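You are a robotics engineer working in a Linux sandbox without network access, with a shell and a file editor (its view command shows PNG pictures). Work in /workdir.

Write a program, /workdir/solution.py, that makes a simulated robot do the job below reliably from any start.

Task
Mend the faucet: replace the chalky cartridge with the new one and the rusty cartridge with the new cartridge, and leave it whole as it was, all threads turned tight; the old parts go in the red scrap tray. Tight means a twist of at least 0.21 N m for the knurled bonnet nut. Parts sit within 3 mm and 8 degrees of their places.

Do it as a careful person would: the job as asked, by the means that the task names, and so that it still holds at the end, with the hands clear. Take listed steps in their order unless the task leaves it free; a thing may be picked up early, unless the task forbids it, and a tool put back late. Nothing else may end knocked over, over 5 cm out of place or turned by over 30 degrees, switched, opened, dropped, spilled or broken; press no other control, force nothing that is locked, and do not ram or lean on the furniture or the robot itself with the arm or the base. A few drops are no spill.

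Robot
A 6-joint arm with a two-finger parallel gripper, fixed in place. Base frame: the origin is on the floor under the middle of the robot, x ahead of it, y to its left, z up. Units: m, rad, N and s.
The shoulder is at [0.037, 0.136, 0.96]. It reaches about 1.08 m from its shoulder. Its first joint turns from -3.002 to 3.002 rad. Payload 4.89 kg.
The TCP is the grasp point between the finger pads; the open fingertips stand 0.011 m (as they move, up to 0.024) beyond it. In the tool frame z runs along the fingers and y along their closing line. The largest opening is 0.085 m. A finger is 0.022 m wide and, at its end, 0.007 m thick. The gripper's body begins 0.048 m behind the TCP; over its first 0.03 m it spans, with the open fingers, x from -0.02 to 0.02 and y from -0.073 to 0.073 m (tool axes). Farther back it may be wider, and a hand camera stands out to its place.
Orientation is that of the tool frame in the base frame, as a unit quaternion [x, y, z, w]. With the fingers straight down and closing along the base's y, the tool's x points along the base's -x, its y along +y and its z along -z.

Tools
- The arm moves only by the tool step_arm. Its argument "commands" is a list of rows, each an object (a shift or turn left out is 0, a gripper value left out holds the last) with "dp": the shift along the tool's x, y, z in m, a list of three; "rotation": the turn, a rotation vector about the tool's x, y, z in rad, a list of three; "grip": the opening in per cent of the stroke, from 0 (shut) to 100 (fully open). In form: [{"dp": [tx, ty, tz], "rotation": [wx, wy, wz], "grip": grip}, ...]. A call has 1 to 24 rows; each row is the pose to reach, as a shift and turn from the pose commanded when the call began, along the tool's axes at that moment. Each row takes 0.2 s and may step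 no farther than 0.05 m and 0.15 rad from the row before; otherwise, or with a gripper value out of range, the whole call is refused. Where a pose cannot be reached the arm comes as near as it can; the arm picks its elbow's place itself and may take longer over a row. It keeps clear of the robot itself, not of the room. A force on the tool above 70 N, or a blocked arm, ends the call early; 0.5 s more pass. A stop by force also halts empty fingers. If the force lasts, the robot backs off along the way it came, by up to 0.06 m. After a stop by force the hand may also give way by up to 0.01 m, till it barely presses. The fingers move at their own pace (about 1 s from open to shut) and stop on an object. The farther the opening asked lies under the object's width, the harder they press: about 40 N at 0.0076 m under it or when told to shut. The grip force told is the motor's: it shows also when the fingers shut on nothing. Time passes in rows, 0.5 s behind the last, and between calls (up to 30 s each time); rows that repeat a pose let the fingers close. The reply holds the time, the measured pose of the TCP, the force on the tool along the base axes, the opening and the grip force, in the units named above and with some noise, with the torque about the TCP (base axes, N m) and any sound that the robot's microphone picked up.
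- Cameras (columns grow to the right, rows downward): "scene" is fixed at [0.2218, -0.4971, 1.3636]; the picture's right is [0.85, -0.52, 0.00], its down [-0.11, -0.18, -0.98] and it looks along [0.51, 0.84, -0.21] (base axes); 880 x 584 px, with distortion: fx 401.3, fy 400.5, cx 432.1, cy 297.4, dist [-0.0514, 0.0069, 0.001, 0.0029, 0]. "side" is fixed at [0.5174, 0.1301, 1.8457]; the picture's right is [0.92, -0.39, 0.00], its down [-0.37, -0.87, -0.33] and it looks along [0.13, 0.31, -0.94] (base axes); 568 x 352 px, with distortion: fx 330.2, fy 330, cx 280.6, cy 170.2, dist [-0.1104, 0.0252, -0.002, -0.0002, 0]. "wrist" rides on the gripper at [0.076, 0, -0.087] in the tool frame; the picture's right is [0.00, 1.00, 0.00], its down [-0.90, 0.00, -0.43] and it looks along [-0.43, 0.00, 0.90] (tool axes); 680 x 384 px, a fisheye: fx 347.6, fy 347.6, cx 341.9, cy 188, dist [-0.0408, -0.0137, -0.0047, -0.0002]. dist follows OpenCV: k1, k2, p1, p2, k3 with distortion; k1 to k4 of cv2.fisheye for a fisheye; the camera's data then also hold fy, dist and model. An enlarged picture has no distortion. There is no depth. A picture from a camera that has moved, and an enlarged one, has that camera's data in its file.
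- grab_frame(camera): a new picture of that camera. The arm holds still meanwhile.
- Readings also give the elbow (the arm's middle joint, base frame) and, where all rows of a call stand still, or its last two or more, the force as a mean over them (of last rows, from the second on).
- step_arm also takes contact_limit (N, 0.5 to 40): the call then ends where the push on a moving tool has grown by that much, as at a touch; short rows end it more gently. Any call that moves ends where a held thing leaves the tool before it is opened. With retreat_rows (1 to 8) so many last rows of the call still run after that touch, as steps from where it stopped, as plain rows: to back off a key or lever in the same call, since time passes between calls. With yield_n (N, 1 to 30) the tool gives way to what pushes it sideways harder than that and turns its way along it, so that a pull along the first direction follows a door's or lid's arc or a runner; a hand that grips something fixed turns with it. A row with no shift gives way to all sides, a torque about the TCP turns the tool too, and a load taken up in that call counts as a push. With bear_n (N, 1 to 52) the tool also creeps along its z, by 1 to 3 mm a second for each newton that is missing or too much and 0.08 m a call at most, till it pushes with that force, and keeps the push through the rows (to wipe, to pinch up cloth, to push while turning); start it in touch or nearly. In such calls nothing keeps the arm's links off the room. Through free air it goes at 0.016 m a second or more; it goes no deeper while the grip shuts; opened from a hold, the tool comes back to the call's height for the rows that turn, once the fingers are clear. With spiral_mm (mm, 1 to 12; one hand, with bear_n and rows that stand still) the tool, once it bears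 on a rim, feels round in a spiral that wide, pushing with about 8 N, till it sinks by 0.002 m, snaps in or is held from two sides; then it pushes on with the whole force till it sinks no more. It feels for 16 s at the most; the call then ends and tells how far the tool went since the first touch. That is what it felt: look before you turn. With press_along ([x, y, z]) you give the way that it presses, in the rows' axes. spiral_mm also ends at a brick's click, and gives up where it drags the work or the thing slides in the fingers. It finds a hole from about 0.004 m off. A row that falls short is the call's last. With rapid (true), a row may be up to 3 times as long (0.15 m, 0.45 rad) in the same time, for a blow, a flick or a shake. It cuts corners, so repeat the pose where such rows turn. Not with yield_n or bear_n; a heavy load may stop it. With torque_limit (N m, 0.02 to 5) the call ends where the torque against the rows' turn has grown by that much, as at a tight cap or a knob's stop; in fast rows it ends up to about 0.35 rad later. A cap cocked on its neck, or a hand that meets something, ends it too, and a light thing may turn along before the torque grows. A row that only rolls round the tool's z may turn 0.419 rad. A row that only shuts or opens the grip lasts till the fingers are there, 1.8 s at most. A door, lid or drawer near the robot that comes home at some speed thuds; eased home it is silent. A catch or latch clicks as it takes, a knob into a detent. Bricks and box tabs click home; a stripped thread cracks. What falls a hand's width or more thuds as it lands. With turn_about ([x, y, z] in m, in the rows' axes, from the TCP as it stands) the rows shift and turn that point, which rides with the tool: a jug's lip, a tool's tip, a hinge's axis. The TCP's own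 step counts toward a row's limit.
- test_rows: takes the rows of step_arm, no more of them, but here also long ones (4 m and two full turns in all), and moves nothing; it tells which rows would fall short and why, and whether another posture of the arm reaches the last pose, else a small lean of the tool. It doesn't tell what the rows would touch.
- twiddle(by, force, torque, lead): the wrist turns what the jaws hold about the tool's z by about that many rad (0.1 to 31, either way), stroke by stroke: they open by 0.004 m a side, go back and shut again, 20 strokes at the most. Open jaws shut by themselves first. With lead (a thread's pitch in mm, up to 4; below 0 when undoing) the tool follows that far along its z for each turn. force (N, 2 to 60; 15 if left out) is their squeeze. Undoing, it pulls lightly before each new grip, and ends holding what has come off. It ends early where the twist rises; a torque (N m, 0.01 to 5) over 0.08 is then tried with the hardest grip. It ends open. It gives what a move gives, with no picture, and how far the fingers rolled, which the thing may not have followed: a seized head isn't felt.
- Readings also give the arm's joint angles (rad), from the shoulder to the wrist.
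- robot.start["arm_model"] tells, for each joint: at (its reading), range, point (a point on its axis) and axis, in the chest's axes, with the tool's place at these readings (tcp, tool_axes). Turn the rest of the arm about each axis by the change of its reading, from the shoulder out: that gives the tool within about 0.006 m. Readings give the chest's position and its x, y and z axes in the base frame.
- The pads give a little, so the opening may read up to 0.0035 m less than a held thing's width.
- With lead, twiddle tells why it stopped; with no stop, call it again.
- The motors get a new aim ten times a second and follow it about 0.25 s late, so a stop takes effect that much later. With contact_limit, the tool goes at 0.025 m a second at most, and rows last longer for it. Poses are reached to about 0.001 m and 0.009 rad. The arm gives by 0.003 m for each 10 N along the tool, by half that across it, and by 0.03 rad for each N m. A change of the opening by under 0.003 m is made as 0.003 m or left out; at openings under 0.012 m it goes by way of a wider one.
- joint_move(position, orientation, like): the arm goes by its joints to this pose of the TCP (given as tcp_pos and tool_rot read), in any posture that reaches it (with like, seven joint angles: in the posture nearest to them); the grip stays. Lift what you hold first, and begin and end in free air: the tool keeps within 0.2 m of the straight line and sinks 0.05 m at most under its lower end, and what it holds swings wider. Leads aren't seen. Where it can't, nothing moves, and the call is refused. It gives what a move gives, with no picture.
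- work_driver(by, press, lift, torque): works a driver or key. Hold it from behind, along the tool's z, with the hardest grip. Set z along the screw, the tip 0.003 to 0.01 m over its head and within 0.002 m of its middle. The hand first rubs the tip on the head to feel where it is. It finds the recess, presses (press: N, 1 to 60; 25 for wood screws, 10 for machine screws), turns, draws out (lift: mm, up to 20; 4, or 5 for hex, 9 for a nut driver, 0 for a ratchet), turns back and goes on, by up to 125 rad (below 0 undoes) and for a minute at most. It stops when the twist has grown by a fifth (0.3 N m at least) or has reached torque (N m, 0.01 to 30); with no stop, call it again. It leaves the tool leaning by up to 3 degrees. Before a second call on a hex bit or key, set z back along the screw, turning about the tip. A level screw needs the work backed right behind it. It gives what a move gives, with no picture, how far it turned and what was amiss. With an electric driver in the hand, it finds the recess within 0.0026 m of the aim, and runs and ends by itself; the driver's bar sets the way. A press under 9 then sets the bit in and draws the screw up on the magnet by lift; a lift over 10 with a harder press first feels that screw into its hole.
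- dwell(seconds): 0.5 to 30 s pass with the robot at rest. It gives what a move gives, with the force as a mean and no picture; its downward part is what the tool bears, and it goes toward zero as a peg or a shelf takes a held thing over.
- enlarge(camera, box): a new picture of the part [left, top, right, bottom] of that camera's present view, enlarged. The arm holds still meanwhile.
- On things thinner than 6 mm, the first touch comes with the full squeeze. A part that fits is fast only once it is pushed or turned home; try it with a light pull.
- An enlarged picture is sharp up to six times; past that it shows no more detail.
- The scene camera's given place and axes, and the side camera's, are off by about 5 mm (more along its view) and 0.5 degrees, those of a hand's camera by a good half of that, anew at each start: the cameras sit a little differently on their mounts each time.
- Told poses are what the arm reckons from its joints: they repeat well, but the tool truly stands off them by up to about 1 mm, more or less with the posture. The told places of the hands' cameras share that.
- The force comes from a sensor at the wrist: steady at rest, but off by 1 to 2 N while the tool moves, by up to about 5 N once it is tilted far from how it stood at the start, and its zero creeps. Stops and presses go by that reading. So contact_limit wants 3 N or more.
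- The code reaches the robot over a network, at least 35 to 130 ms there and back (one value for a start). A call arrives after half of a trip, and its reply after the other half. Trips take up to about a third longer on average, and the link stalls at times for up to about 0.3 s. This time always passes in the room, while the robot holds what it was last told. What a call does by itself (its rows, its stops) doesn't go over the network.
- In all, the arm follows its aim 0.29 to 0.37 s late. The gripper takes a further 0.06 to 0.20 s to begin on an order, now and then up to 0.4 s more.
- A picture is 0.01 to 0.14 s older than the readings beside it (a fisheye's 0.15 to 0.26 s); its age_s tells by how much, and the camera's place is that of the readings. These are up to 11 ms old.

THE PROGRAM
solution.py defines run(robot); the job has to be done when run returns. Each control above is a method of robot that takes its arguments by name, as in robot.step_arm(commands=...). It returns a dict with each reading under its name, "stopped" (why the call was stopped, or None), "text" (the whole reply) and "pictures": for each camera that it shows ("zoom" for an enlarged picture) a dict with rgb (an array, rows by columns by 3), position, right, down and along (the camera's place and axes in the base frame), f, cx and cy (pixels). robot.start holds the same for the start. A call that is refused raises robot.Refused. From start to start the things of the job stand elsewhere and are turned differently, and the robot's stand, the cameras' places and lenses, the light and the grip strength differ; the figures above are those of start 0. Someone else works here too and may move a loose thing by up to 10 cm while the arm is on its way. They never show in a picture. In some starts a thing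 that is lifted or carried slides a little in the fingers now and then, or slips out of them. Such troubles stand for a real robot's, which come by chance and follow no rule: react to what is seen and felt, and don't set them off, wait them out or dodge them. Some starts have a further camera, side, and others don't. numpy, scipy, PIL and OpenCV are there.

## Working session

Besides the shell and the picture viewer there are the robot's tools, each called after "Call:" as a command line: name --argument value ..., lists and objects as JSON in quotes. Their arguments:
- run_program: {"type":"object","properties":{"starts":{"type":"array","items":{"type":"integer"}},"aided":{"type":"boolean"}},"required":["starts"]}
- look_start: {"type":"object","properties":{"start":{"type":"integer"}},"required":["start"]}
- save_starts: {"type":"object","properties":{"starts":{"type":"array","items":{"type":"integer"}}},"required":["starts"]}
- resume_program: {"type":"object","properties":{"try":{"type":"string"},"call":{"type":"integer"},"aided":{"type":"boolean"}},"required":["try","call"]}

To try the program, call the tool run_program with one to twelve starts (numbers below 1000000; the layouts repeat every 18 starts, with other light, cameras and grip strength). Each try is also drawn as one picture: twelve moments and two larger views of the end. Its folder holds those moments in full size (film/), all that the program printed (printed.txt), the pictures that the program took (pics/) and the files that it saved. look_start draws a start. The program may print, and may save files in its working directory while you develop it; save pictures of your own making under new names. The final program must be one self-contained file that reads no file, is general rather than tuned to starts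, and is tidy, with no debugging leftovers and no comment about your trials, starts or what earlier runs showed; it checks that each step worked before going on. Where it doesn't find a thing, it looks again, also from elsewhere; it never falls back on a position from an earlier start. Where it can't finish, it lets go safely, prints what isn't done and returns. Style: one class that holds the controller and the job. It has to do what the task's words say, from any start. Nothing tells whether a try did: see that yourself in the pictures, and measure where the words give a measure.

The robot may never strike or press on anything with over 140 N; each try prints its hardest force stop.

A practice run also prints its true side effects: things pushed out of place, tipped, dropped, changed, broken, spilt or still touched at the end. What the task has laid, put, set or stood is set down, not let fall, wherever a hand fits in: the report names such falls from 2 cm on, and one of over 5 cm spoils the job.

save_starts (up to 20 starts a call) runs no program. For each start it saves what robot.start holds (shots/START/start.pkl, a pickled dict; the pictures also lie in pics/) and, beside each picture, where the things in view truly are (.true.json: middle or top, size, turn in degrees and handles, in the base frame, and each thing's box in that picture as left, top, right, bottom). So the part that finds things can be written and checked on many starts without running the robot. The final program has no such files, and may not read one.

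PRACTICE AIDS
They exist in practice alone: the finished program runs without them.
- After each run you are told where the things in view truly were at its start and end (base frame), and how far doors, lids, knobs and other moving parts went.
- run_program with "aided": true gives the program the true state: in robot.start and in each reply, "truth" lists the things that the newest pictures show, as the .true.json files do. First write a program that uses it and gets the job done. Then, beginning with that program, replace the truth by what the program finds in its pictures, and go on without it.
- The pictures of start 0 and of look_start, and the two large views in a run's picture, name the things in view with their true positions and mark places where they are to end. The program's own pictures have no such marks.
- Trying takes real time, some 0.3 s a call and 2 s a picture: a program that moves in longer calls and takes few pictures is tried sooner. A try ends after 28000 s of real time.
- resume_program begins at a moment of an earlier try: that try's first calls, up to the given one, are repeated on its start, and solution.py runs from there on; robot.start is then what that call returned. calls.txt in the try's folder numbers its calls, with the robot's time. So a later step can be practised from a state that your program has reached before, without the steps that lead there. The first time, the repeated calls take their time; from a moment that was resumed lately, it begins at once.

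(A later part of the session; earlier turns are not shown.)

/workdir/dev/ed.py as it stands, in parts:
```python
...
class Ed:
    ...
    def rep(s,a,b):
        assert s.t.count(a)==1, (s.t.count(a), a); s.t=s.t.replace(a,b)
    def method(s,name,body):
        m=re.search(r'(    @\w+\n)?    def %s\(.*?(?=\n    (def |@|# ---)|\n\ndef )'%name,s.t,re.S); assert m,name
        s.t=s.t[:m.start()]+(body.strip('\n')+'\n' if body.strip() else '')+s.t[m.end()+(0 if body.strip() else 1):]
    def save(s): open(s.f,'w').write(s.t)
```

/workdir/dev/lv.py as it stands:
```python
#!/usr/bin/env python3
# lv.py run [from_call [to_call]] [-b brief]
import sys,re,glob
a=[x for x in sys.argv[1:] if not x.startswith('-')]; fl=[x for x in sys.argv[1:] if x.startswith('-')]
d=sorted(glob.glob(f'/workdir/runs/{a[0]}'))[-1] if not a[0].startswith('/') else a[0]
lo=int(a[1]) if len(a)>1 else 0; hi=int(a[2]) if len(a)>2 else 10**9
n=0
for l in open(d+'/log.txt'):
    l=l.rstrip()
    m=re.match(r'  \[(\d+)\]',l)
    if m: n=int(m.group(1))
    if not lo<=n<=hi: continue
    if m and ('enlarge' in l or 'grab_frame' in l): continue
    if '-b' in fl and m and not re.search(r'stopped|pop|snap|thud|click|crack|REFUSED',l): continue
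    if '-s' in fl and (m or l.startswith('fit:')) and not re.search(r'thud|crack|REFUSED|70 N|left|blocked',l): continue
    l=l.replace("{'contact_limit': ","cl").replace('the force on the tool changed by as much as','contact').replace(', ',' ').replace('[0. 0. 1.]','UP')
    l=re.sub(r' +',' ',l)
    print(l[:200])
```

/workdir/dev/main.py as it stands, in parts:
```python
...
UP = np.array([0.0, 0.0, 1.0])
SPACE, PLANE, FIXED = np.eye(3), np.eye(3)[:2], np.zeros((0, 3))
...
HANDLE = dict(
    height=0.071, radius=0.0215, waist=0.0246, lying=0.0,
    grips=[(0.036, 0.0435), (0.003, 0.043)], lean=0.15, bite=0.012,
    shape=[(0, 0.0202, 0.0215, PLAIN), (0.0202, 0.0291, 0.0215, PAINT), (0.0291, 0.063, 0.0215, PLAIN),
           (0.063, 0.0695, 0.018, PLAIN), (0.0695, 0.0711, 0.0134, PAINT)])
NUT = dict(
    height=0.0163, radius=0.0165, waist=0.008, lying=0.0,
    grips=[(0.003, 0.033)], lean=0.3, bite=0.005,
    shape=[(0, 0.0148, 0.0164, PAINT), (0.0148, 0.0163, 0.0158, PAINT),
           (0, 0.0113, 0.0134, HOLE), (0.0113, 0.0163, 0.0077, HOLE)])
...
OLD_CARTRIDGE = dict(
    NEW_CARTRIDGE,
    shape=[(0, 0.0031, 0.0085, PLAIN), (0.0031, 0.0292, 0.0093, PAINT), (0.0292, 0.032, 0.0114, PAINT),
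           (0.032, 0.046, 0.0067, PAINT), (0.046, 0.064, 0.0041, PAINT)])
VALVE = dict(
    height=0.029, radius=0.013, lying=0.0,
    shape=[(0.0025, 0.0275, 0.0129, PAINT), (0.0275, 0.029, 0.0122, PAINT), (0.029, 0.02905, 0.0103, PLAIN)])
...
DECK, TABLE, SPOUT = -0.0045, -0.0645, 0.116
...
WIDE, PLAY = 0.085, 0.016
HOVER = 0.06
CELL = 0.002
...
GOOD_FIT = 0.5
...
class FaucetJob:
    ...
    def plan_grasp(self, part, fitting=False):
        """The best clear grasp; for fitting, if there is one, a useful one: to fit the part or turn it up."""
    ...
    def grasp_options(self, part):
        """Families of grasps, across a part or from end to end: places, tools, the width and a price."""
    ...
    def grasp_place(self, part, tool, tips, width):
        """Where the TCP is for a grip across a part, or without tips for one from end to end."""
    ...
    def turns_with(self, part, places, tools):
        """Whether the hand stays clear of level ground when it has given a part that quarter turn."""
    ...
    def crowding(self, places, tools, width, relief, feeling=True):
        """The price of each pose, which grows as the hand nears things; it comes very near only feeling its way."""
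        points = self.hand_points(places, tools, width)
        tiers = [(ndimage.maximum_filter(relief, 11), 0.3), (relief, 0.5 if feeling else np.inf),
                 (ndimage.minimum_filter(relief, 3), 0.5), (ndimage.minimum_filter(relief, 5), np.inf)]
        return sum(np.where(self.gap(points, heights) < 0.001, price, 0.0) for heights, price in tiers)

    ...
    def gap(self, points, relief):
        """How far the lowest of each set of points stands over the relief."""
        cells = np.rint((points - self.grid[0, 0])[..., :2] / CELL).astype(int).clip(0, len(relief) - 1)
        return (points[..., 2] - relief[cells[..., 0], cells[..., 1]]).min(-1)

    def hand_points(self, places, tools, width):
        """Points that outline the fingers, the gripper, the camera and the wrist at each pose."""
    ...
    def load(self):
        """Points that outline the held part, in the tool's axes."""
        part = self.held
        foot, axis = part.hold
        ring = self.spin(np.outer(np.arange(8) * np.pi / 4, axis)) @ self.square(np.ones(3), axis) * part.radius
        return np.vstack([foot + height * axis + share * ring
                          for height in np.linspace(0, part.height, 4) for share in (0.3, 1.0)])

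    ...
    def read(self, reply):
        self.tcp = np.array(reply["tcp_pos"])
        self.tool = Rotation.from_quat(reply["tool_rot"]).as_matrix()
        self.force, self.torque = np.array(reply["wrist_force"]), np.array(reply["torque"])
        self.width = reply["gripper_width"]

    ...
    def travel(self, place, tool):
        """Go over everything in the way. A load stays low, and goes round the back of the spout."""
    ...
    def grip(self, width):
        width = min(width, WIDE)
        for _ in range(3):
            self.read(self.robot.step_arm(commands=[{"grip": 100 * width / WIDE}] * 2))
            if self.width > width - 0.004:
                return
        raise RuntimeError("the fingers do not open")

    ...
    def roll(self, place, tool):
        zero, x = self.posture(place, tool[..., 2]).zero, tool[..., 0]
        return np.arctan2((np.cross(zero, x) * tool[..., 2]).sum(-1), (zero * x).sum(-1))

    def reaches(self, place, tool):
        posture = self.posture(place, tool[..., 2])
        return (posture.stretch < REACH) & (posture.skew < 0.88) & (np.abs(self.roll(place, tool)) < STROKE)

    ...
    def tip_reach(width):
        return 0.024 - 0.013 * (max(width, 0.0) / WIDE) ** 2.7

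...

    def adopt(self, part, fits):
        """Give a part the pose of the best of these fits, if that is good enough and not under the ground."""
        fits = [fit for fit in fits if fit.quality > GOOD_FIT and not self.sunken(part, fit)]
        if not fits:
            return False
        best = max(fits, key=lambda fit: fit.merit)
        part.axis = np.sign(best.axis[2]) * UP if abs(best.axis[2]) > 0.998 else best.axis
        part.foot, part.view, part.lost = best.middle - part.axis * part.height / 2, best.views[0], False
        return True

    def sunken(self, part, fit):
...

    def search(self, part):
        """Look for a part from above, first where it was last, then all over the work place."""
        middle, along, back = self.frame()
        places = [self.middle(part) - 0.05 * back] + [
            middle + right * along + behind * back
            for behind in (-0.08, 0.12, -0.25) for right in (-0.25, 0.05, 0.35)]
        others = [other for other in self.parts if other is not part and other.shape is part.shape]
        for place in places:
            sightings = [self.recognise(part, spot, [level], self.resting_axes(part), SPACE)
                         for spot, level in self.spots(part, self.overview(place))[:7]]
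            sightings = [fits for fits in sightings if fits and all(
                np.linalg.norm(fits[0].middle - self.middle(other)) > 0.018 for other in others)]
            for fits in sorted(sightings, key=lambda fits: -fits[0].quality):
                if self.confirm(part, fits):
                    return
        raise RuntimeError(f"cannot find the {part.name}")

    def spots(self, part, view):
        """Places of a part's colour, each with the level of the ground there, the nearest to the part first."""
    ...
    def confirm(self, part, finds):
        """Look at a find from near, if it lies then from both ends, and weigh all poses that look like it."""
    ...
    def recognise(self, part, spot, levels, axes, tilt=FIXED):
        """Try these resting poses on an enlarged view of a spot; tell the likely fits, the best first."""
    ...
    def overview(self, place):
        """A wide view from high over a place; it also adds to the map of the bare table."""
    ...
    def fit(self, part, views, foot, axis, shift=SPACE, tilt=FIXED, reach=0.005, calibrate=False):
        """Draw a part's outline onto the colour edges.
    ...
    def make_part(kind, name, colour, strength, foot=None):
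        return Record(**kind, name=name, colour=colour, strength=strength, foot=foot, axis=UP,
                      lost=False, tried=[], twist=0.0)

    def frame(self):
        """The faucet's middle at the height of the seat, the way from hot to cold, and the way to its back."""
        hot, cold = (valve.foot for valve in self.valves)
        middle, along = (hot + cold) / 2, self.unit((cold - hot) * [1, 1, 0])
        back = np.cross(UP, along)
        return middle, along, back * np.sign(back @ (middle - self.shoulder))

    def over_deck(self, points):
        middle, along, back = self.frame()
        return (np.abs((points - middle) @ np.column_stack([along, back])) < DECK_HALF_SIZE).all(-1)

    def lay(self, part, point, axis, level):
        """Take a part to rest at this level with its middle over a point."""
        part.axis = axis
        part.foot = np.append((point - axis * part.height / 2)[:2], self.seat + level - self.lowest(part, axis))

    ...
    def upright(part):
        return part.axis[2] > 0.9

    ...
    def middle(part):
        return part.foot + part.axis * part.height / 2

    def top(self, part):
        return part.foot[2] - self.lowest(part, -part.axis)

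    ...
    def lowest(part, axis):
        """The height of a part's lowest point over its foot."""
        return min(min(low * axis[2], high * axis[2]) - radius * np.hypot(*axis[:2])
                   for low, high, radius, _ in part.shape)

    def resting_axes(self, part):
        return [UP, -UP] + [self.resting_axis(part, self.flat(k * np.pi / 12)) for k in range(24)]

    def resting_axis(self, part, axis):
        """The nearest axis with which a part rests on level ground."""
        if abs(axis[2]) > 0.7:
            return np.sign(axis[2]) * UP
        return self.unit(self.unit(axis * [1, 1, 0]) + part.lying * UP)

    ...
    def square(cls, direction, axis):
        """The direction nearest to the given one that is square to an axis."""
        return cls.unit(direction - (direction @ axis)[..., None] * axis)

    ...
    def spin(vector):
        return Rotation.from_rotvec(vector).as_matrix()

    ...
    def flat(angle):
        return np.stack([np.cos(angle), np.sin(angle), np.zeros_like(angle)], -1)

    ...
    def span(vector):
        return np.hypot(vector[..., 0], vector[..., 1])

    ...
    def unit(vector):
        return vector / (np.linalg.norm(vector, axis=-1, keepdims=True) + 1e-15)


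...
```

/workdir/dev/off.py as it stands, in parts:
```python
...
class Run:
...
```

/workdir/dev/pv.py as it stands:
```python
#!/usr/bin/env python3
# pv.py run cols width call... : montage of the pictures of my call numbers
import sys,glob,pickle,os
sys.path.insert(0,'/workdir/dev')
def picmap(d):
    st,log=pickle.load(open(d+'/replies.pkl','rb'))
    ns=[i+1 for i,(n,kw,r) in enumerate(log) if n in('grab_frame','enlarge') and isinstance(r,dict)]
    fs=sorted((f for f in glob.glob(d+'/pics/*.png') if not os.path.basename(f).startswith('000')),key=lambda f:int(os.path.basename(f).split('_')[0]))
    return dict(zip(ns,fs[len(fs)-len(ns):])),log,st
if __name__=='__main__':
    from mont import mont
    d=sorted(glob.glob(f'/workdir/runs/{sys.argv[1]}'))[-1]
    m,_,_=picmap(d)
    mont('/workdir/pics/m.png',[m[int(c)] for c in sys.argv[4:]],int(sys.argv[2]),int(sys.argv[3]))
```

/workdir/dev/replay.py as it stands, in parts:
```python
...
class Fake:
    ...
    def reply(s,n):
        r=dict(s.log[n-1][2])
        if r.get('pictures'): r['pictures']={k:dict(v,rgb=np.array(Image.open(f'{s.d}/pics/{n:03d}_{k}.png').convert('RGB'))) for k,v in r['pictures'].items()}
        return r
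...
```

```bash
cd /workdir/dev; python3 lv.py 022_start11 186 215 | cut -c1-170 | head -90
```

```text
 [186] t360 13r p[0.4731 0.448 1.0744] q6 -0.197 F[-0.4 0.8 -0.5] Tz-0.01 w0.0161
 [187] t362 2r g100 p[0.4731 0.448 1.0744] q6 -0.197 F[-0.2 0.4 -0.3] Tz-0.02 w0.0848
locate chalky cartridge [0.442 0.6315 0.7595] UP
search chalky cartridge [0.442 0.6315 0.7595] UP
 [189] t365 9r p[0.4114 0.5924 1.0744] q6 -0.173 F[-0.6 -0.5 0.1] Tz-0.01 w0.0848
 [190] t366 2r g100 p[0.4114 0.5923 1.0743] q6 -0.173 F[-0.5 -0.2 0.0] Tz-0.01 w0.0848
fit: [192] chalky cartridge q0.55 m42 [0.3877 0.6762 0.7717] [-0.8921 0.2561 0.3723] err[ 2.2 -4.6 11.6]
fit: [192] chalky cartridge q0.15 m-22 [0.3586 0.6905 0.8163] [-0.0031 0.0103 -0.9999] err[ 1.5 1.8 12.3]
fit: [192] chalky cartridge q0.54 m40 [0.3877 0.676 0.772 ] [-0.893 0.2578 0.3689] err[ 2.2 -4.7 11.9]
fit: [192] chalky cartridge q0.21 m-17 [0.3424 0.6956 0.7631] [ 0.9393 -0.3057 0.1555] err[15.5 -3.1 -4. ]
fit: [192] chalky cartridge q0.21 m-18 [0.3473 0.7059 0.7545] [ 0.8122 -0.5801 -0.062 ] err[ 16.3 -1.7 -19.5]
fit: [192] chalky cartridge q0.21 m-19 [0.3474 0.7048 0.758 ] [ 0.8084 -0.5861 -0.0539] err[ 16.2 -2.9 -15.7]
fit: [192] chalky cartridge q0.27 m-3 [0.3772 0.6895 0.7449] [-0.0144 -0.3533 0.9354] err[ 19.8 -10.8 2.9]
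fit: [193] chalky cartridge q0.26 m-2 [0.2293 0.6658 0.8154] [ 0.8158 -0.4935 0.3015] err[-101.6 -38.9 53.1]
fit: [193] chalky cartridge q0.21 m-2 [0.2255 0.6747 0.8104] [ 0.782 -0.623 0.0182] err[-106.5 -34.3 39. ]
fit: [193] chalky cartridge q0.26 m-4 [0.2436 0.6525 0.8798] [ 0.2383 0.0597 -0.9694] err[-105.8 -34.6 76.8]
fit: [193] chalky cartridge q0.66 m41 [0.2645 0.6428 0.8514] [ 0.091 -0.1338 0.9868] err[-89.5 -50.4 111. ]
fit: [193] chalky cartridge q0.36 m6 [0.2336 0.6732 0.817 ] [ 0.6489 -0.7359 0.1935] err[-102.7 -39.3 51.2]
fit: [193] chalky cartridge q0.19 m-7 [0.2681 0.6455 0.805 ] [-0.7445 0.426 0.514 ] err[-112.8 -29.9 49.4]
fit: [194] chalky cartridge q0.22 m-7 [0.6502 0.676 0.819 ] [ 0.0826 0.0508 -0.9953] err[295.8 -11.4 15.2]
fit: [194] chalky cartridge q0.32 m3 [0.6443 0.6708 0.7606] [0.769 0.5045 0.3925] err[311.9 -2.1 1.2]
fit: [194] chalky cartridge q0.20 m-11 [0.6359 0.6881 0.7667] [ 0.9977 -0.0549 -0.039 ] err[310.9 -2.7 -6.6]
fit: [194] chalky cartridge q0.20 m-12 [0.6547 0.6641 0.7653] [0.5358 0.816 0.2169] err[314.8 1.2 0.3]
fit: [194] chalky cartridge q0.20 m-12 [0.6302 0.692 0.7702] [ 0.9601 -0.2548 0.1149] err[303.9 -5.2 1.8]
fit: [194] chalky cartridge q0.21 m-11 [0.6484 0.6666 0.7627] [0.6772 0.6662 0.3124] err[313. -1.1 0.7]
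fit: [195] chalky cartridge q0.18 m-15 [0.2231 0.6293 0.8307] [-0.9339 0.3556 -0.0364] err[ -27.8 -159.4 25.6]
fit: [195] chalky cartridge q0.23 m-11 [0.2008 0.6281 0.8862] [ 0.1447 0.1287 -0.9811] err[ -15.5 -167.8 50.8]
fit: [195] chalky cartridge q0.71 m35 [0.241 0.6162 0.9028] [ 0.2815 -0.1231 0.9516] err[-107. -76.7 161.3]
fit: [195] chalky cartridge q0.19 m-18 [0.2237 0.6354 0.829 ] [-0.9236 0.3832 0.0103] err[ -26.8 -152.3 25.3]
fit: [195] chalky cartridge q0.18 m-19 [0.2222 0.6296 0.8292] [-0.8334 0.5527 -0.0057] err[ -25.4 -152.7 25. ]
fit: [195] chalky cartridge q0.16 m-14 [0.2243 0.6351 0.8296] [-0.9776 0.1755 -0.1165] err[ -28. -159.3 21.9]
fit: [196] chalky cartridge q0.41 m22 [0.2369 0.8156 0.7409] [-0.4978 0.8368 0.2279] err[ -0.1 42.4 -55.8]
fit: [196] chalky cartridge q0.39 m14 [0.2328 0.8222 0.7457] [-0.1768 0.1721 0.9691] err[ 6.2 27.7 -27.3]
fit: [196] chalky cartridge q0.29 m-1 [0.2453 0.7906 0.7726] [-0.4064 0.9042 -0.1312] err[ 11.3 19.5 -35.6]
fit: [196] chalky cartridge q0.27 m-4 [0.2236 0.8315 0.773 ] [ 0.4931 -0.8625 0.1138] err[ 18.4 3.9 -27.4]
fit: [196] chalky cartridge q0.40 m11 [0.2201 0.8412 0.7517] [ 0.4315 -0.8254 0.364 ] err[ 12.9 14.8 -40.7]
fit: [196] chalky cartridge q0.33 m5 [0.2062 0.8576 0.7543] [ 0.6264 -0.7411 -0.2419] err[ 5.3 33.9 -57.5]
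fit: [196] chalky cartridge q0.37 m7 [0.2336 0.8165 0.7755] [-0.2003 0.3713 -0.9066] err[ 6.2 28.4 -57.5]
fit: [197] chalky cartridge q0.37 m17 [0.1598 0.7726 0.7545] [ 0.8006 0.5738 -0.1724] err[-35.5 -9. -55. ]
fit: [197] chalky cartridge q0.34 m9 [0.232 0.7782 0.8125] [-0.7545 -0.6119 -0.2374] err[-13.1 -41.3 0.9]
fit: [197] chalky cartridge q0.24 m-10 [0.2102 0.8059 0.7678] [-0.339 -0.8755 0.3444] err[-21.7 -22.1 -25.1]
fit: [197] chalky cartridge q0.33 m6 [0.1549 0.7846 0.7376] [0.926 0.3125 0.2118] err[-36.5 -5.4 -59.7]
fit: [197] chalky cartridge q0.21 m-19 [0.17 0.7592 0.767 ] [ 0.5071 0.8583 -0.0786] err[-34.7 -13.3 -39.5]
fit: [197] chalky cartridge q0.29 m-3 [0.1451 0.7949 0.7117] [0.7238 0.5776 0.3775] err[-52.8 13.4 -80.2]
fit: [197] chalky cartridge q0.23 m-8 [0.2075 0.7928 0.7645] [ 0.1216 -0.1656 0.9787] err[ -9.6 -12.5 -8.2]
fit: [197] chalky cartridge q0.28 m-3 [0.2158 0.7744 0.831 ] [-0.005 0.0302 -0.9995] err[ -5.3 -24.6 -5. ]
fit: [198] chalky cartridge q0.34 m6 [0.6605 0.8413 0.824 ] [-0.2319 -0.0134 -0.9726] err[296.1 151.9 20.8]
fit: [198] chalky cartridge q0.27 m-4 [0.6839 0.8612 0.7825] [-0.8301 -0.5565 0.0349] err[300.3 154.4 11.7]
fit: [198] chalky cartridge q0.35 m8 [0.6737 0.855 0.7825] [-0.7721 -0.5985 0.2137] err[292. 146.8 17.3]
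fit: [198] chalky cartridge q0.22 m-17 [0.6453 0.8452 0.8025] [ 0.5524 -0.833 0.0304] err[306. 129.6 31.5]
fit: [198] chalky cartridge q0.43 m36 [0.6754 0.8822 0.7546] [ 0.7269 -0.6861 -0.0285] err[341.7 171.3 -18.3]
fit: [198] chalky cartridge q0.34 m6 [0.6424 0.8282 0.7909] [ 0.7192 0.6909 -0.0742] err[308.4 161.3 16.5]
fit: [198] chalky cartridge q0.45 m21 [0.6525 0.8406 0.7693] [0.2066 0.0581 0.9767] err[302.1 153.4 28.5]
 [199] t370 2r g100 p[0.4114 0.5923 1.0743] q6 -0.173 F[-0.4 -0.1 0.2] Tz-0.01 w0.0848
 [200] t373 14r p[0.2353 0.6139 1.0202] q6 1.161 F[1.1 0.6 0.4] Tz0.01 w0.0848
 [202] t374 2r g100 p[0.2353 0.6139 1.0203] q6 1.161 F[1.2 0.7 0.4] Tz0.0 w0.0848
 [203] t380 24r p[0.2607 0.6055 1.0204] q6 -1.585 F[0.1 -0.8 -1.1] Tz0.0 w0.0848
fit: [204] chalky cartridge q0.22 m-30 [0.2386 0.6149 0.9029] [ 0.3559 -0.0888 0.9303] err[-107. -76.9 160.6]
fit: [204] chalky cartridge q0.11 m-87 [0.2535 0.6124 0.9498] [-0.3067 0.0007 -0.9518] err[-113.3 -76.6 147.3]
fit: [204] chalky cartridge q0.16 m-65 [0.2605 0.6065 0.9418] [-0.5978 0.3018 -0.7427] err[-115.6 -72.9 146.1]
fit: [204] chalky cartridge q0.23 m-25 [0.2272 0.621 0.8978] [ 0.5563 -0.3323 0.7617] err[-112. -78.7 150.2]
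fit: [204] chalky cartridge q0.03 m-51 [0.239 0.6143 0.9023] [ 0.3559 -0.0888 0.9303] err[-106.6 -77.5 160.1]
fit: [204] chalky cartridge q0.41 m10 [0.2368 0.6128 0.9023] [ 0.3559 -0.0888 0.9303] err[-108.8 -79. 160.1]
fit: [204] chalky cartridge q0.73 m36 [0.2429 0.613 0.91 ] [ 0.3559 -0.0888 0.9303] err[-102.8 -78.9 167.8]
fit: [204] chalky cartridge q0.02 m-54 [0.2536 0.6123 0.9497] [-0.3067 0.0007 -0.9518] err[-113.2 -76.7 147.2]
fit: [204] chalky cartridge q0.33 m4 [0.2528 0.6113 0.9497] [-0.3067 0.0007 -0.9518] err[-114. -77.7 147.2]
fit: [204] chalky cartridge q0.28 m-3 [0.2541 0.6137 0.9496] [-0.3067 0.0007 -0.9518] err[-112.7 -75.3 147.1]
fit: [204] chalky cartridge q0.01 m-61 [0.2603 0.6074 0.9417] [-0.5978 0.3018 -0.7427] err[-115.8 -72. 145.9]
fit: [204] chalky cartridge q0.46 m21 [0.2583 0.6041 0.9375] [-0.5978 0.3018 -0.7427] err[-117.8 -75.2 141.7]
fit: [204] chalky cartridge q0.46 m22 [0.2633 0.6052 0.9466] [-0.5978 0.3018 -0.7427] err[-112.8 -74.1 150.9]
fit: [204] chalky cartridge q0.04 m-53 [0.2277 0.6207 0.8972] [ 0.5563 -0.3323 0.7617] err[-111.5 -78.9 149.6]
fit: [204] chalky cartridge q0.80 m43 [0.2264 0.6213 0.8964] [ 0.5563 -0.3323 0.7617] err[-112.8 -78.3 148.8]
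fit: [204] chalky cartridge q0.57 m24 [0.2326 0.6222 0.9077] [ 0.5563 -0.3323 0.7617] err[-106.6 -77.5 160.1]
plan_grasp: chalky cartridge [0.2525 0.606 0.9511] z[ 0.0001 -0.0001 -1. ] y[-0.5128 -0.8585 0. ] w0.0137 useful True cost 0.07
 [205] t382 2r g100 p[0.2606 0.6055 1.0205] q6 -1.583 F[0.0 -0.7 -1.0] Tz0.01 w0.0848
 [206] t384 6r p[0.2524 0.6066 1.0109] q6 -1.55 F[0.3 -0.6 0.0] Tz0.02 w0.0848
fit: [207] chalky cartridge q0.50 m17 [0.2205 0.6246 0.8976] [ 0.5575 -0.3303 0.7617] err[-118.6 -74.9 150. ]
fit: [207] chalky cartridge q0.79 m42 [0.2207 0.6238 0.8953] [ 0.5376 -0.2855 0.7934] err[-119. -74.3 148.7]
fit: [207] chalky cartridge q0.76 m39 [0.2208 0.6244 0.8952] [ 0.5318 -0.3057 0.7898] err[-119.1 -74.4 148.5]
fit: [207] chalky cartridge q0.34 m7 [0.2575 0.6058 0.9308] [-0.7766 0.3598 -0.5171] err[-124.3 -71.7 142.3]
plan_grasp: chalky cartridge [0.2449 0.611 0.9498] z[-0.0001 0.0001 -1. ] y[0.469 0.8832 0. ] w0.0137 useful True cost 0.07
 [208] t386 2r g100 p[0.2524 0.6066 1.0109] q6 -1.55 F[0.2 -0.9 0.0] Tz0.02 w0.0848
 [209] t391 24r p[0.245 0.6114 1.011] q6 1.555 F[0.2 -0.3 -0.3] Tz0.0 w0.0848
 [210] t393 3r p[0.2452 0.6116 1.009] q6 1.553 F[1.2 0.2 -0.2] Tz0.02 w0.0848
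fit: [211] chalky cartridge q0.06 m-47 [0.2179 0.6268 0.8951] [ 0.5789 -0.188 0.7934] err[-120.6 -68.3 148.5]
fit: [211] chalky cartridge q0.06 m-45 [0.2181 0.6264 0.8938] [ 0.5743 -0.1439 0.8059] err[-120.5 -67.2 147.6]
fit: [211] chalky cartridge q0.04 m-50 [0.2187 0.6268 0.9037] [ 0.5451 -0.2041 0.8131] err[-120.8 -68.8 157.7]
fit: [211] chalky cartridge q0.09 m-37 [0.2347 0.613 0.9348] [-0.2461 0.3318 -0.9107] err[-130.2 -65.4 133.6]
search chalky cartridge [0.2206 0.6239 0.8951] [ 0.5376 -0.2855 0.7934]
 [212] t397 19r p[0.2079 0.5747 1.0742] q6 -0.204 F[0.1 0.8 0.4] Tz0.0 w0.0848
```

```bash
cd /workdir/dev; cp main.py main_v3.py; cat ed.py; cat > e4.py <<'EOF'
from ed import Ed
e=Ed()
e.rep("WIDE, PLAY = 0.085, 0.016","WIDE, PLAY, LEAST_PLAY = 0.085, 0.016, 0.007")
e.method('plan_grasp','''    def plan_grasp(self, part, fitting=False):
        """The best clear grasp; for fitting, if there is one, a useful one: to fit the part or turn it up."""
        ground = part.foot[2] + self.lowest(part, part.axis) - 0.001
        relief = np.maximum(self.relief(part), ground * (self.span(self.grid - self.middle(part)) < 0.05))
        zones, clutter = self.zones(relief), self.relief(part, wary=True)
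        best = Record(cost=np.inf)
        for price, places, tools, width, opening in sorted(self.grasp_options(part), key=lambda option: option[0]):
            if price > best.cost:
                break
            y, z = tools[..., 1], tools[..., 2]
            leans = np.arccos(np.minimum(-z[:, 2], 1))
            useful = leans < part.lean if self.upright(part) else self.turns_with(part, places, tools)
            rolls = self.roll(places, tools), self.roll(places, self.spin(-part.twist * UP) @ tools)
            costs = price + 0.5 * np.abs(y[:, 2]) + 0.015 * (rolls[0] ** 2 + rolls[1] ** 2)
            if fitting and not self.upright(part):
                costs += np.where(useful, 0.5 * np.abs(0.75 - leans), 1.5 + leans)
            else:
                costs += leans + 1.0 * (fitting & ~useful)
            for tried in part.tried:
                alike = (np.abs(y @ tried.tool[:, 1]) > 0.9) & (z @ tried.tool[:, 2] > 0.95)
                costs += (0.4 + 0.4 * alike + 0.4 * (opening >= tried.opening)) * (tried.width == width)
            costs += 0.3 * (self.gap(self.hand_points(places, tools, opening), clutter) < 0)
            costs[~(self.reaches(places - HOVER * z, tools) & self.reaches(places + 0.015 * UP, tools))] = np.inf
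            for back in (0.0, 0.03, HOVER):
                costs += self.crowding(places - back * z, tools, opening, zones, feeling=not back)
            k = costs.argmin()
            if costs[k] < best.cost:
                best = Record(place=places[k], tool=tools[k], width=width, opening=opening,
                              useful=useful[k], cost=costs[k])
        if best.cost == np.inf:
            raise RuntimeError(f"no way to grasp the {part.name}")
        return best
''')
e.method('grasp_options','''    def grasp_options(self, part):
        """Families of grasps, across a part or from end to end: a price, places, tools, the width and the opening."""
        lying = abs(part.axis[2]) < 0.7
        first = np.arctan2(*(part.axis if lying else self.frame()[1])[1::-1])
        leans, headings = np.meshgrid([1e-4, 0.13, 0.26, 0.39, 0.5, 0.65, 0.8, 1.0], np.arange(24) * np.pi / 12)
        ways = np.sin(leans.reshape(-1, 1)) * self.flat(first + headings.ravel()) - np.cos(leans.reshape(-1, 1)) * UP
        families = [(0.2 * rank, np.cross(ways, part.axis), ways, tips, width, width, 0.0)
                    for rank, (tips, width) in enumerate(part.grips[:2 if lying else 1])]
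        for skew in (0.0, 0.22, -0.22, 0.44, -0.44) if lying else ():
            y = self.spin(skew * UP) @ part.axis
            extent = part.height * np.cos(skew) + 1.2 * part.radius * np.sin(abs(skew))
            families += [(0.4 + 2 * abs(skew) + 50 * abs(offset), y + 0 * ways, self.square(ways, y),
                          None, part.height, extent, offset)
                         for offset in ((0.0, 0.006, -0.006) if abs(skew) < 0.3 else (0.0,))
                         if not skew or part.height > 4 * part.radius]
        for price, y, z, tips, width, extent, offset in families:
            y, z = self.unit(np.vstack([y, -y])), np.vstack([z, z])
            tools = np.stack([np.cross(y, z), y, z], -1)
            places = self.grasp_place(part, tools, tips, width) + offset * tools[..., 0]
            yield price, places, tools, width, extent + PLAY
            yield price + 0.45, places, tools, width, extent + LEAST_PLAY
''')
e.rep('''        return Record(place=self.grasp_place(part, tool, *part.grips[0]), tool=tool, width=part.grips[0][1])''',
'''        tips, width = part.grips[0]
        return Record(place=self.grasp_place(part, tool, tips, width), tool=tool, width=width, opening=width + PLAY)''')
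e.rep("        self.grip(grasp.width + PLAY)\n        self.travel(grasp.place - 0.03","        self.grip(grasp.opening)\n        self.travel(grasp.place - 0.03")
e.rep("""self.crowding(place[None], grasp.tool[None], WIDE, self.relief(part))[0] == 0
        self.grip(WIDE if roomy else grasp.width + PLAY)""","""self.crowding(place[None], grasp.tool[None], WIDE, self.zones(self.relief(part)))[0] == 0
        self.grip(WIDE if roomy else grasp.opening)""")
e.rep("        relief = self.relief(part, wary)\n        choices = []","        zones = self.zones(self.relief(part, wary))\n        choices = []")
e.rep("costs += self.crowding(places, tools, self.width + PLAY, relief)","costs += self.crowding(places, tools, self.width + PLAY, zones)")
e.method('crowding','''    def crowding(self, places, tools, width, zones, feeling=True):
        """The price of each pose, which grows as the hand nears things; it comes very near only feeling its way."""
        points = self.hand_points(places, tools, width)
        prices = 0.3, 0.5 if feeling else np.inf, 0.5, np.inf
        return sum(np.where(self.gap(points, zone) < 0.001, price, 0.0) for zone, price in zip(zones, prices))

    @staticmethod
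    def zones(relief):
        """The relief with ever less room round its things."""
        return ndimage.maximum_filter(relief, 11), relief, *(ndimage.minimum_filter(relief, size) for size in (3, 5))
''')
e.rep('''        self.held = None
        self.grip(self.width + PLAY)
        place, tool = self.aim''','''        self.held = None
        if self.squeezing:
            self.grip(self.width + PLAY)
        place, tool = self.aim''')
e.rep('''        width = min(width, WIDE)
        for _ in range(3):
            self.read(self.robot.step_arm(commands=[{"grip": 100 * width / WIDE}] * 2))
''','''        width = min(width, WIDE)
        for _ in range(3):
            self.read(self.robot.step_arm(commands=[{"grip": 100 * width / WIDE}] * 2))
''')
e.rep('''        self.width = reply["gripper_width"]''','''        self.width, self.squeezing = reply["gripper_width"], reply["grasp_force"] > 1.0''')
e.save()
EOF
python3 - <<'EOF'
import pickle,collections
st,log=pickle.load(open('/workdir/runs/022_start0/replies.pkl','rb'))
c=collections.Counter()
g=None
for n,kw,r in log:
    if n=='step_arm':
        if 'grip' in kw['commands'][-1]: g=round(kw['commands'][-1]['grip'])
        c[(g,round(r['gripper_width'],3),round(r['grasp_force']))]+=1
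print(sorted(c.items(),key=lambda x:str(x[0])))
print([ (n,list(r.keys())) for n,kw,r in log if n!='step_arm'][:1])
EOF
```

```text
import re
class Ed:
    def __init__(s, f='/workdir/dev/main.py'): s.f=f; s.t=open(f).read()
    def rep(s,a,b):
        assert s.t.count(a)==1, (s.t.count(a), a); s.t=s.t.replace(a,b)
    def method(s,name,body):
        m=re.search(r'(    @\w+\n)?    def %s\(.*?(?=\n    (def |@|# ---)|\n\ndef )'%name,s.t,re.S); assert m,name
        s.t=s.t[:m.start()]+(body.strip('\n')+'\n' if body.strip() else '')+s.t[m.end()+(0 if body.strip() else 1):]
    def save(s): open(s.f,'w').write(s.t)
[((0, 0.0, 21), 1), ((0, 0.0, 25), 1), ((0, 0.0, 26), 2), ((0, 0.0, 30), 3), ((0, 0.0, 32), 3), ((0, 0.0, 33), 3), ((0, 0.014, 39), 5), ((0, 0.014, 40), 47), ((0, 0.019, 40), 5), ((0, 0.033, 39), 9), ((0, 0.033, 40), 88), ((0, 0.043, 39), 8), ((0, 0.044, 39), 25), ((0, 0.044, 40), 12), ((0, 0.064, 38), 5), ((0, 0.064, 39), 1), ((100, 0.085, 0), 156), ((19, 0.016, 0), 12), ((31, 0.026, 0), 2), ((35, 0.029, 0), 34), ((35, 0.03, 0), 7), ((36, 0.033, 17), 9), ((36, 0.033, 18), 64), ((36, 0.033, 19), 6), ((41, 0.035, 0), 5), ((53, 0.045, 0), 1), ((55, 0.046, 0), 8), ((55, 0.047, 0), 44), ((55, 0.048, 0), 4), ((57, 0.049, 0), 4), ((58, 0.049, 0), 34), ((65, 0.055, 0), 1), ((70, 0.059, 0), 13), ((70, 0.06, 0), 20), ((94, 0.08, 0), 3), ((94, 0.081, 0), 2), ((None, 0.085, 0), 3)]
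[('grab_frame', ['stopped', 'text', 'taken', 'truth', 'pictures'])]
```

```bash
cd /workdir/dev; python3 e4.py; cat > e5.py <<'EOF'
from ed import Ed
e=Ed()
e.rep('''        self.held = None
        if self.squeezing:
            self.grip(self.width + PLAY)''','''        held, self.held = self.held, None
        if held or self.squeezing:
            self.grip(self.width + PLAY)''')
e.method('adopt','''    def adopt(self, part, fits):
        """Give a part the pose of the best of these fits, if that is good enough and on the ground."""
        fits = [fit for fit in fits if fit.quality > GOOD_FIT and self.grounded(part, fit, 0.01)]
        if not fits:
            return False
        best = max(fits, key=lambda fit: fit.merit)
        part.axis = np.sign(best.axis[2]) * UP if abs(best.axis[2]) > 0.998 else best.axis
        part.foot, part.view, part.lost = best.middle - part.axis * part.height / 2, best.views[0], False
        return True
''')
e.method('sunken','''    def grounded(self, part, fit, doubt):
        """Whether a pose is neither under the ground nor in the air."""
        if not self.valves:
            return True
        ground = self.seat + (DECK if self.over_deck(fit.middle) else TABLE)
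        on_valve = any(self.span(fit.middle - valve.foot) < 0.03 for valve in self.valves)
        return -doubt < fit.foot[2] + self.lowest(part, fit.axis) - ground < doubt + (0.07 if on_valve else 0.025)
''')
e.method('search','''    def search(self, part):
        """Look for a part from above, first where it was last, then all over the work place."""
        middle, along, back = self.frame()
        places = [middle + right * along + behind * back
                  for behind in (-0.08, 0.15, -0.25) for right in (-0.25, 0.05, 0.35)]
        places.sort(key=lambda place: self.span(place - self.middle(part)))
        others = [other for other in self.parts if other is not part and other.shape is part.shape]
        for place in [self.middle(part) - 0.05 * back] + places:
            sightings = [[fit for fit in self.recognise(part, spot, [level], self.resting_axes(part), SPACE)
                          if self.grounded(part, fit, 0.03)
                          and all(np.linalg.norm(fit.middle - self.middle(other)) > 0.018 for other in others)]
                         for spot, level in self.spots(part, self.overview(place))[:7]]
            for fits in sorted(filter(None, sightings), key=lambda fits: -fits[0].quality):
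                if self.confirm(part, fits):
                    return
        raise RuntimeError(f"cannot find the {part.name}")
''')
e.save()
EOF
python3 e5.py; grep -n "sunken" main.py; awk 'length>120' main.py | wc -l
```

```text
0
```

```bash
cd /workdir/dev; cat > mc.py <<'EOF'
import sys,time,numpy as np
from off import *
from main import *
def setup(mid,yaw):
    j=Run('022_start0').job; j.seat=0.8245
    al=np.array([np.cos(yaw),np.sin(yaw),0]); mid=np.array([*mid,j.seat])
    for s,side in ((-1,'hot'),(1,'cold')):
        f=mid+s*0.102*al
        v=j.make_part(VALVE,side,'brass',.3,f); h=j.make_part(HANDLE,side+' handle','red',.1,f)
        j.valves.append(v); j.parts+=[v]+([h] if s>0 else [])
    steps=np.arange(-0.6,0.6,CELL)
    j.grid=np.stack(np.meshgrid(steps,steps,0.0,indexing='ij'),-1)[:,:,0]+j.frame()[0]
    j.smooth=np.ones(j.grid.shape[:2],bool)
    return j
def against(j,kind,normal,wall,pos,th):
    p=j.make_part(kind,'c','brass',.1); t=np.cross(UP,normal)
    ax=j.resting_axis(p,np.cos(th)*t+np.sin(th)*normal)
    j.lay(p,pos,ax,TABLE)
    lo=min(min(l*(ax@normal),h*(ax@normal))-r*np.sqrt(1-(ax@normal)**2) for l,h,r,_ in p.shape)+(p.foot-j.frame()[0])@normal
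    p.foot=p.foot+(wall-lo)*normal
    return p
if __name__=='__main__':
    j=setup((0.36,0.61),-0.35); m,al,bk=j.frame()
    kind=dict(c=OLD_CARTRIDGE,h=HANDLE,n=NUT)[sys.argv[1]]
    for nm,n,w,pos in (('back',bk,.075,m-0.05*al),('back cold',bk,.075,m+0.1*al),('left',-al,.16,m),('front',-bk,.075,m+.05*al)):
        out=[]; t=time.time()
        for d in (-90,-60,-45,-38,-32,-26,-20,-14,-7,0,7,14,20,26,32,38,45,60,90):
            p=against(j,kind,n,w,pos,np.radians(d))
            try: g=j.plan_grasp(p); out.append(f'{d}:{g.width*1e3:.0f}/{(g.opening-g.width)*1e3:.0f}/{g.cost:.1f}')
            except RuntimeError: out.append(f'{d}:XX')
        print(nm,' '.join(out),f'{time.time()-t:.0f}s')
EOF
python3 mc.py c; python3 mc.py h; python3 mc.py n
```

```text
back -90:19/16/0.2 -60:19/16/0.6 -45:19/7/2.6 -38:XX -32:XX -26:64/16/3.7 -20:XX -14:64/17/3.5 -7:XX 0:64/16/3.1 7:XX 14:64/17/3.0 20:XX 26:14/7/2.3 32:14/7/1.5 38:14/16/0.8 45:14/16/0.7 60:14/16/0.4 90:14/16/0.0 31s
back cold -90:19/16/0.3 -60:19/16/0.6 -45:19/7/2.5 -38:XX -32:XX -26:64/16/3.6 -20:XX -14:XX -7:XX 0:64/16/3.0 7:XX 14:64/8/3.8 20:XX 26:14/7/2.3 32:14/7/1.5 38:14/16/0.8 45:14/16/0.7 60:14/16/0.4 90:14/16/0.3 35s
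left -90:19/16/0.3 -60:19/16/0.7 -45:19/7/2.2 -38:XX -32:XX -26:64/16/3.4 -20:XX -14:64/17/3.3 -7:XX 0:64/16/2.8 7:XX 14:64/17/2.8 20:64/17/3.3 26:64/16/2.1 32:14/16/1.0 38:14/16/0.8 45:14/16/0.7 60:14/16/0.4 90:14/16/0.1 34s
front -90:19/16/0.2 -60:19/16/0.8 -45:19/7/2.6 -38:XX -32:XX -26:64/16/3.7 -20:XX -14:64/17/3.7 -7:XX 0:XX 7:XX 14:64/17/3.0 20:XX 26:14/7/2.3 32:14/7/1.5 38:14/16/0.8 45:14/16/0.7 60:14/16/0.4 90:14/16/0.0 31s
back -90:43/16/0.2 -60:43/16/0.5 -45:43/16/0.8 -38:43/16/1.2 -32:43/16/2.5 -26:XX -20:71/16/3.0 -14:71/16/1.7 -7:71/16/1.3 0:71/16/1.1 7:71/16/1.2 14:71/16/1.3 20:71/16/2.5 26:71/7/3.4 32:44/7/2.3 38:44/7/1.1 45:44/16/0.7 60:44/16/0.3 90:44/16/0.0 14s
back cold -90:43/16/0.3 -60:43/16/0.5 -45:43/16/0.8 -38:43/16/1.2 -32:43/16/2.0 -26:XX -20:71/16/3.0 -14:71/16/1.4 -7:71/16/1.3 0:71/16/1.3 7:71/16/1.2 14:71/16/1.5 20:71/16/1.6 26:71/16/2.4 32:44/7/2.7 38:44/16/1.1 45:44/16/0.7 60:44/16/0.3 90:44/16/0.3 15s
left -90:43/16/0.3 -60:43/16/0.5 -45:43/16/0.8 -38:43/16/1.2 -32:43/16/2.0 -26:XX -20:71/16/2.6 -14:71/16/1.5 -7:71/16/1.4 0:71/16/1.2 7:71/16/1.3 14:71/16/1.4 20:71/7/1.9 26:71/16/2.5 32:44/7/2.3 38:44/16/1.1 45:44/16/0.6 60:44/16/0.4 90:44/16/0.1 15s
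front -90:43/16/0.2 -60:43/16/0.5 -45:43/16/0.8 -38:43/16/1.2 -32:43/16/2.5 -26:XX -20:71/16/2.6 -14:71/16/1.5 -7:71/16/1.2 0:71/16/1.1 7:71/16/1.2 14:71/16/1.3 20:71/16/1.5 26:71/16/3.0 32:44/7/1.8 38:44/7/1.1 45:44/16/0.7 60:44/16/0.4 90:44/16/0.0 15s
back -90:XX -60:XX -45:XX -38:XX -32:XX -26:16/7/3.0 -20:16/16/2.5 -14:16/16/1.6 -7:16/16/1.4 0:16/16/1.3 7:16/16/1.4 14:16/16/1.6 20:16/16/2.5 26:16/7/3.4 32:XX 38:XX 45:XX 60:XX 90:33/16/1.7 16s
back cold -90:XX -60:XX -45:XX -38:XX -32:16/7/3.5 -26:16/7/3.4 -20:16/7/2.9 -14:16/7/2.1 -7:16/16/1.3 0:16/16/1.3 7:16/16/1.6 14:16/16/2.4 20:16/7/3.3 26:XX 32:XX 38:XX 45:XX 60:XX 90:33/16/2.2 16s
left -90:XX -60:XX -45:XX -38:XX -32:16/7/3.5 -26:16/7/2.9 -20:16/16/2.5 -14:16/7/2.0 -7:16/16/1.4 0:16/16/1.4 7:16/16/1.4 14:16/16/1.5 20:16/7/2.1 26:16/7/2.9 32:16/7/3.5 38:XX 45:XX 60:XX 90:33/16/1.8 16s
front -90:XX -60:XX -45:XX -38:16/7/3.7 -32:16/7/3.6 -26:16/7/2.9 -20:16/7/2.0 -14:16/16/1.5 -7:16/16/1.4 0:16/16/1.3 7:16/16/1.4 14:16/16/1.5 20:16/16/2.4 26:16/7/2.8 32:16/7/3.5 38:16/7/3.7 45:XX 60:XX 90:33/16/1.7 15s
```

```bash
cd /workdir/dev; cat > e6.py <<'EOF'
from ed import Ed
e=Ed()
e.method('grasp_options','''    def grasp_options(self, part):
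        """Families of grasps, across a part or from end to end: a price, places, tools, the width and the opening.

        The dearest, of no width, only lays the shut fingertips on top of the part.
        """
        lying = abs(part.axis[2]) < 0.7
        first = np.arctan2(*(part.axis if lying else self.frame()[1])[1::-1])
        leans, headings = np.meshgrid([1e-4, 0.13, 0.26, 0.39, 0.5, 0.65, 0.8, 1.0], np.arange(24) * np.pi / 12)
        flats = self.flat(first + headings.ravel())
        ways = np.sin(leans.reshape(-1, 1)) * flats - np.cos(leans.reshape(-1, 1)) * UP
        families = [(np.cross(ways, part.axis), ways, grip) for grip in (part.grips if lying else part.grips[:1])]
        if lying:
            families.append((part.axis + 0 * ways, self.square(ways, part.axis), (None, part.height)))
        for rank, (y, z, (tips, width)) in enumerate(families):
            tools = self.tools(np.vstack([y, -y]), np.vstack([z, z]))
            for offset in (0.0, 0.006, -0.006) if tips is None else (0.0,):
                places = self.grasp_place(part, tools, tips, width) + offset * tools[..., 0]
                yield 0.2 * rank + 50 * abs(offset), places, tools, width, width + PLAY
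                yield 0.2 * rank + 50 * abs(offset) + 0.45, places, tools, width, width + LEAST_PLAY
        tools = self.tools(np.cross(flats, UP), ways)[leans.ravel() < 0.3]
        crown = np.append(self.middle(part)[:2], self.top(part))
        yield NUDGE_PRICE, crown - self.tip_reach(0.0) * tools[..., 2], tools, 0.0, 0.0
''')
e.rep('''    @classmethod
    def swing(''','''    @classmethod
    def tools(cls, closing, z):
        y = cls.unit(closing)
        return np.stack([np.cross(y, z), y, z], -1)

    @classmethod
    def swing(''')
e.rep("TRAY_RED = 0.3\n","TRAY_RED = 0.3\nNUDGE_PRICE = 2.2\n")
e.save()
EOF
python3 e6.py; sed -i 's/for nm,n,w,pos in (.*/for nm,n,w,pos in [(f"back+{c}",bk,.075+c\/1e3,m-0.05*al) for c in (0,4,8,14)]:/' mc.py; python3 mc.py c;  python3 mc.py h; python3 mc.py n
```

```text
back+0 -90:19/16/0.2 -60:19/16/0.6 -45:19/7/2.6 -38:0/0/2.8 -32:0/0/2.8 -26:0/0/2.8 -20:0/0/3.7 -14:0/0/4.4 -7:0/0/4.4 0:64/16/3.1 7:0/0/4.2 14:0/0/3.7 20:0/0/2.8 26:14/7/2.3 32:14/7/1.5 38:14/16/0.8 45:14/16/0.7 60:14/16/0.4 90:14/16/0.0 17s
back+4 -90:19/16/0.2 -60:19/16/0.5 -45:19/7/1.3 -38:0/0/2.6 -32:0/0/2.8 -26:0/0/2.8 -20:0/0/2.8 -14:0/0/3.7 -7:0/0/3.7 0:64/16/2.5 7:0/0/3.7 14:0/0/2.8 20:0/0/2.8 26:14/7/1.5 32:14/16/1.0 38:14/16/0.7 45:14/16/0.6 60:14/16/0.3 90:14/16/0.0 18s
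back+8 -90:19/16/0.2 -60:19/16/0.5 -45:19/16/0.8 -38:19/7/2.1 -32:0/0/2.6 -26:0/0/2.6 -20:0/0/2.8 -14:0/0/2.8 -7:0/0/2.8 0:64/16/1.7 7:0/0/2.8 14:0/0/2.8 20:14/7/1.5 26:14/16/1.0 32:14/16/0.7 38:14/16/0.7 45:14/16/0.4 60:14/16/0.3 90:14/16/0.0 17s
back+14 -90:19/16/0.2 -60:19/16/0.3 -45:19/16/0.6 -38:19/16/0.8 -32:19/7/2.1 -26:0/0/2.2 -20:0/0/2.6 -14:0/0/2.6 -7:0/0/2.6 0:64/16/1.4 7:64/16/1.4 14:14/16/1.9 20:14/16/0.7 26:14/16/0.7 32:14/16/0.4 38:14/16/0.4 45:14/16/0.4 60:14/16/0.1 90:14/16/0.0 14s
back+0 -90:43/16/0.2 -60:43/16/0.5 -45:43/16/0.8 -38:43/16/1.2 -32:0/0/2.2 -26:0/0/2.2 -20:0/0/2.5 -14:71/16/1.7 -7:71/16/1.3 0:71/16/1.1 7:71/16/1.2 14:71/16/1.3 20:0/0/2.2 26:0/0/2.2 32:0/0/2.2 38:44/7/1.1 45:44/16/0.7 60:44/16/0.3 90:44/16/0.0 17s
back+4 -90:43/16/0.2 -60:43/16/0.5 -45:43/16/0.6 -38:43/16/0.8 -32:43/16/1.2 -26:0/0/2.2 -20:71/16/1.4 -14:71/16/1.3 -7:71/16/1.0 0:71/16/0.9 7:71/16/1.0 14:71/16/1.2 20:71/16/1.3 26:71/16/2.2 32:44/7/1.2 38:44/16/0.7 45:44/16/0.7 60:44/16/0.3 90:44/16/0.0 14s
back+8 -90:43/16/0.2 -60:43/16/0.3 -45:43/16/0.5 -38:43/16/0.8 -32:43/16/1.2 -26:71/7/1.8 -20:71/16/1.3 -14:71/16/1.0 -7:71/16/1.0 0:71/16/0.7 7:71/16/0.8 14:71/16/1.0 20:71/16/1.0 26:71/16/1.3 32:44/16/0.8 38:44/16/0.7 45:44/16/0.4 60:44/16/0.3 90:44/16/0.0 13s
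back+14 -90:44/16/0.1 -60:43/16/0.2 -45:43/16/0.5 -38:43/16/0.6 -32:43/16/0.8 -26:43/16/0.9 -20:71/16/1.0 -14:71/16/0.9 -7:71/16/0.7 0:71/16/0.5 7:71/16/0.7 14:71/16/0.7 20:71/16/0.8 26:44/16/0.8 32:44/16/0.7 38:44/16/0.5 45:44/16/0.4 60:44/16/0.1 90:44/16/0.0 11s
back+0 -90:XX -60:0/0/3.3 -45:0/0/2.5 -38:0/0/2.8 -32:0/0/2.5 -26:0/0/2.5 -20:16/16/2.3 -14:16/16/1.4 -7:16/16/1.2 0:16/16/1.1 7:16/16/1.2 14:16/16/1.4 20:16/16/2.3 26:0/0/2.5 32:0/0/2.5 38:0/0/2.6 45:0/0/2.5 60:0/0/3.3 90:33/16/1.7 17s
back+4 -90:0/0/3.8 -60:0/0/2.5 -45:0/0/2.5 -38:0/0/2.5 -32:0/0/2.5 -26:16/7/1.9 -20:16/16/1.4 -14:16/16/1.1 -7:16/16/1.0 0:16/16/0.9 7:16/16/1.0 14:16/16/1.1 20:16/16/1.4 26:16/7/1.6 32:0/0/2.5 38:0/0/2.5 45:0/0/2.5 60:0/0/2.5 90:33/16/0.9 16s
back+8 -90:0/0/3.3 -60:0/0/2.5 -45:0/0/2.5 -38:0/0/2.5 -32:16/7/1.7 -26:16/16/1.2 -20:16/16/1.1 -14:16/16/0.9 -7:16/16/0.8 0:16/16/0.7 7:16/16/0.8 14:16/16/0.9 20:16/16/1.1 26:16/16/1.2 32:16/7/1.6 38:16/7/2.5 45:0/0/2.5 60:33/7/1.4 90:33/16/0.7 15s
back+14 -90:33/16/1.7 -60:0/0/2.5 -45:0/0/2.2 -38:16/16/1.3 -32:16/16/1.0 -26:16/16/0.9 -20:16/16/0.8 -14:16/16/0.8 -7:16/16/0.8 0:16/16/0.5 7:16/16/0.6 14:16/16/0.6 20:16/16/0.7 26:16/16/0.8 32:16/16/1.1 38:33/7/1.4 45:33/7/1.4 60:33/16/0.9 90:33/16/0.4 13s
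```

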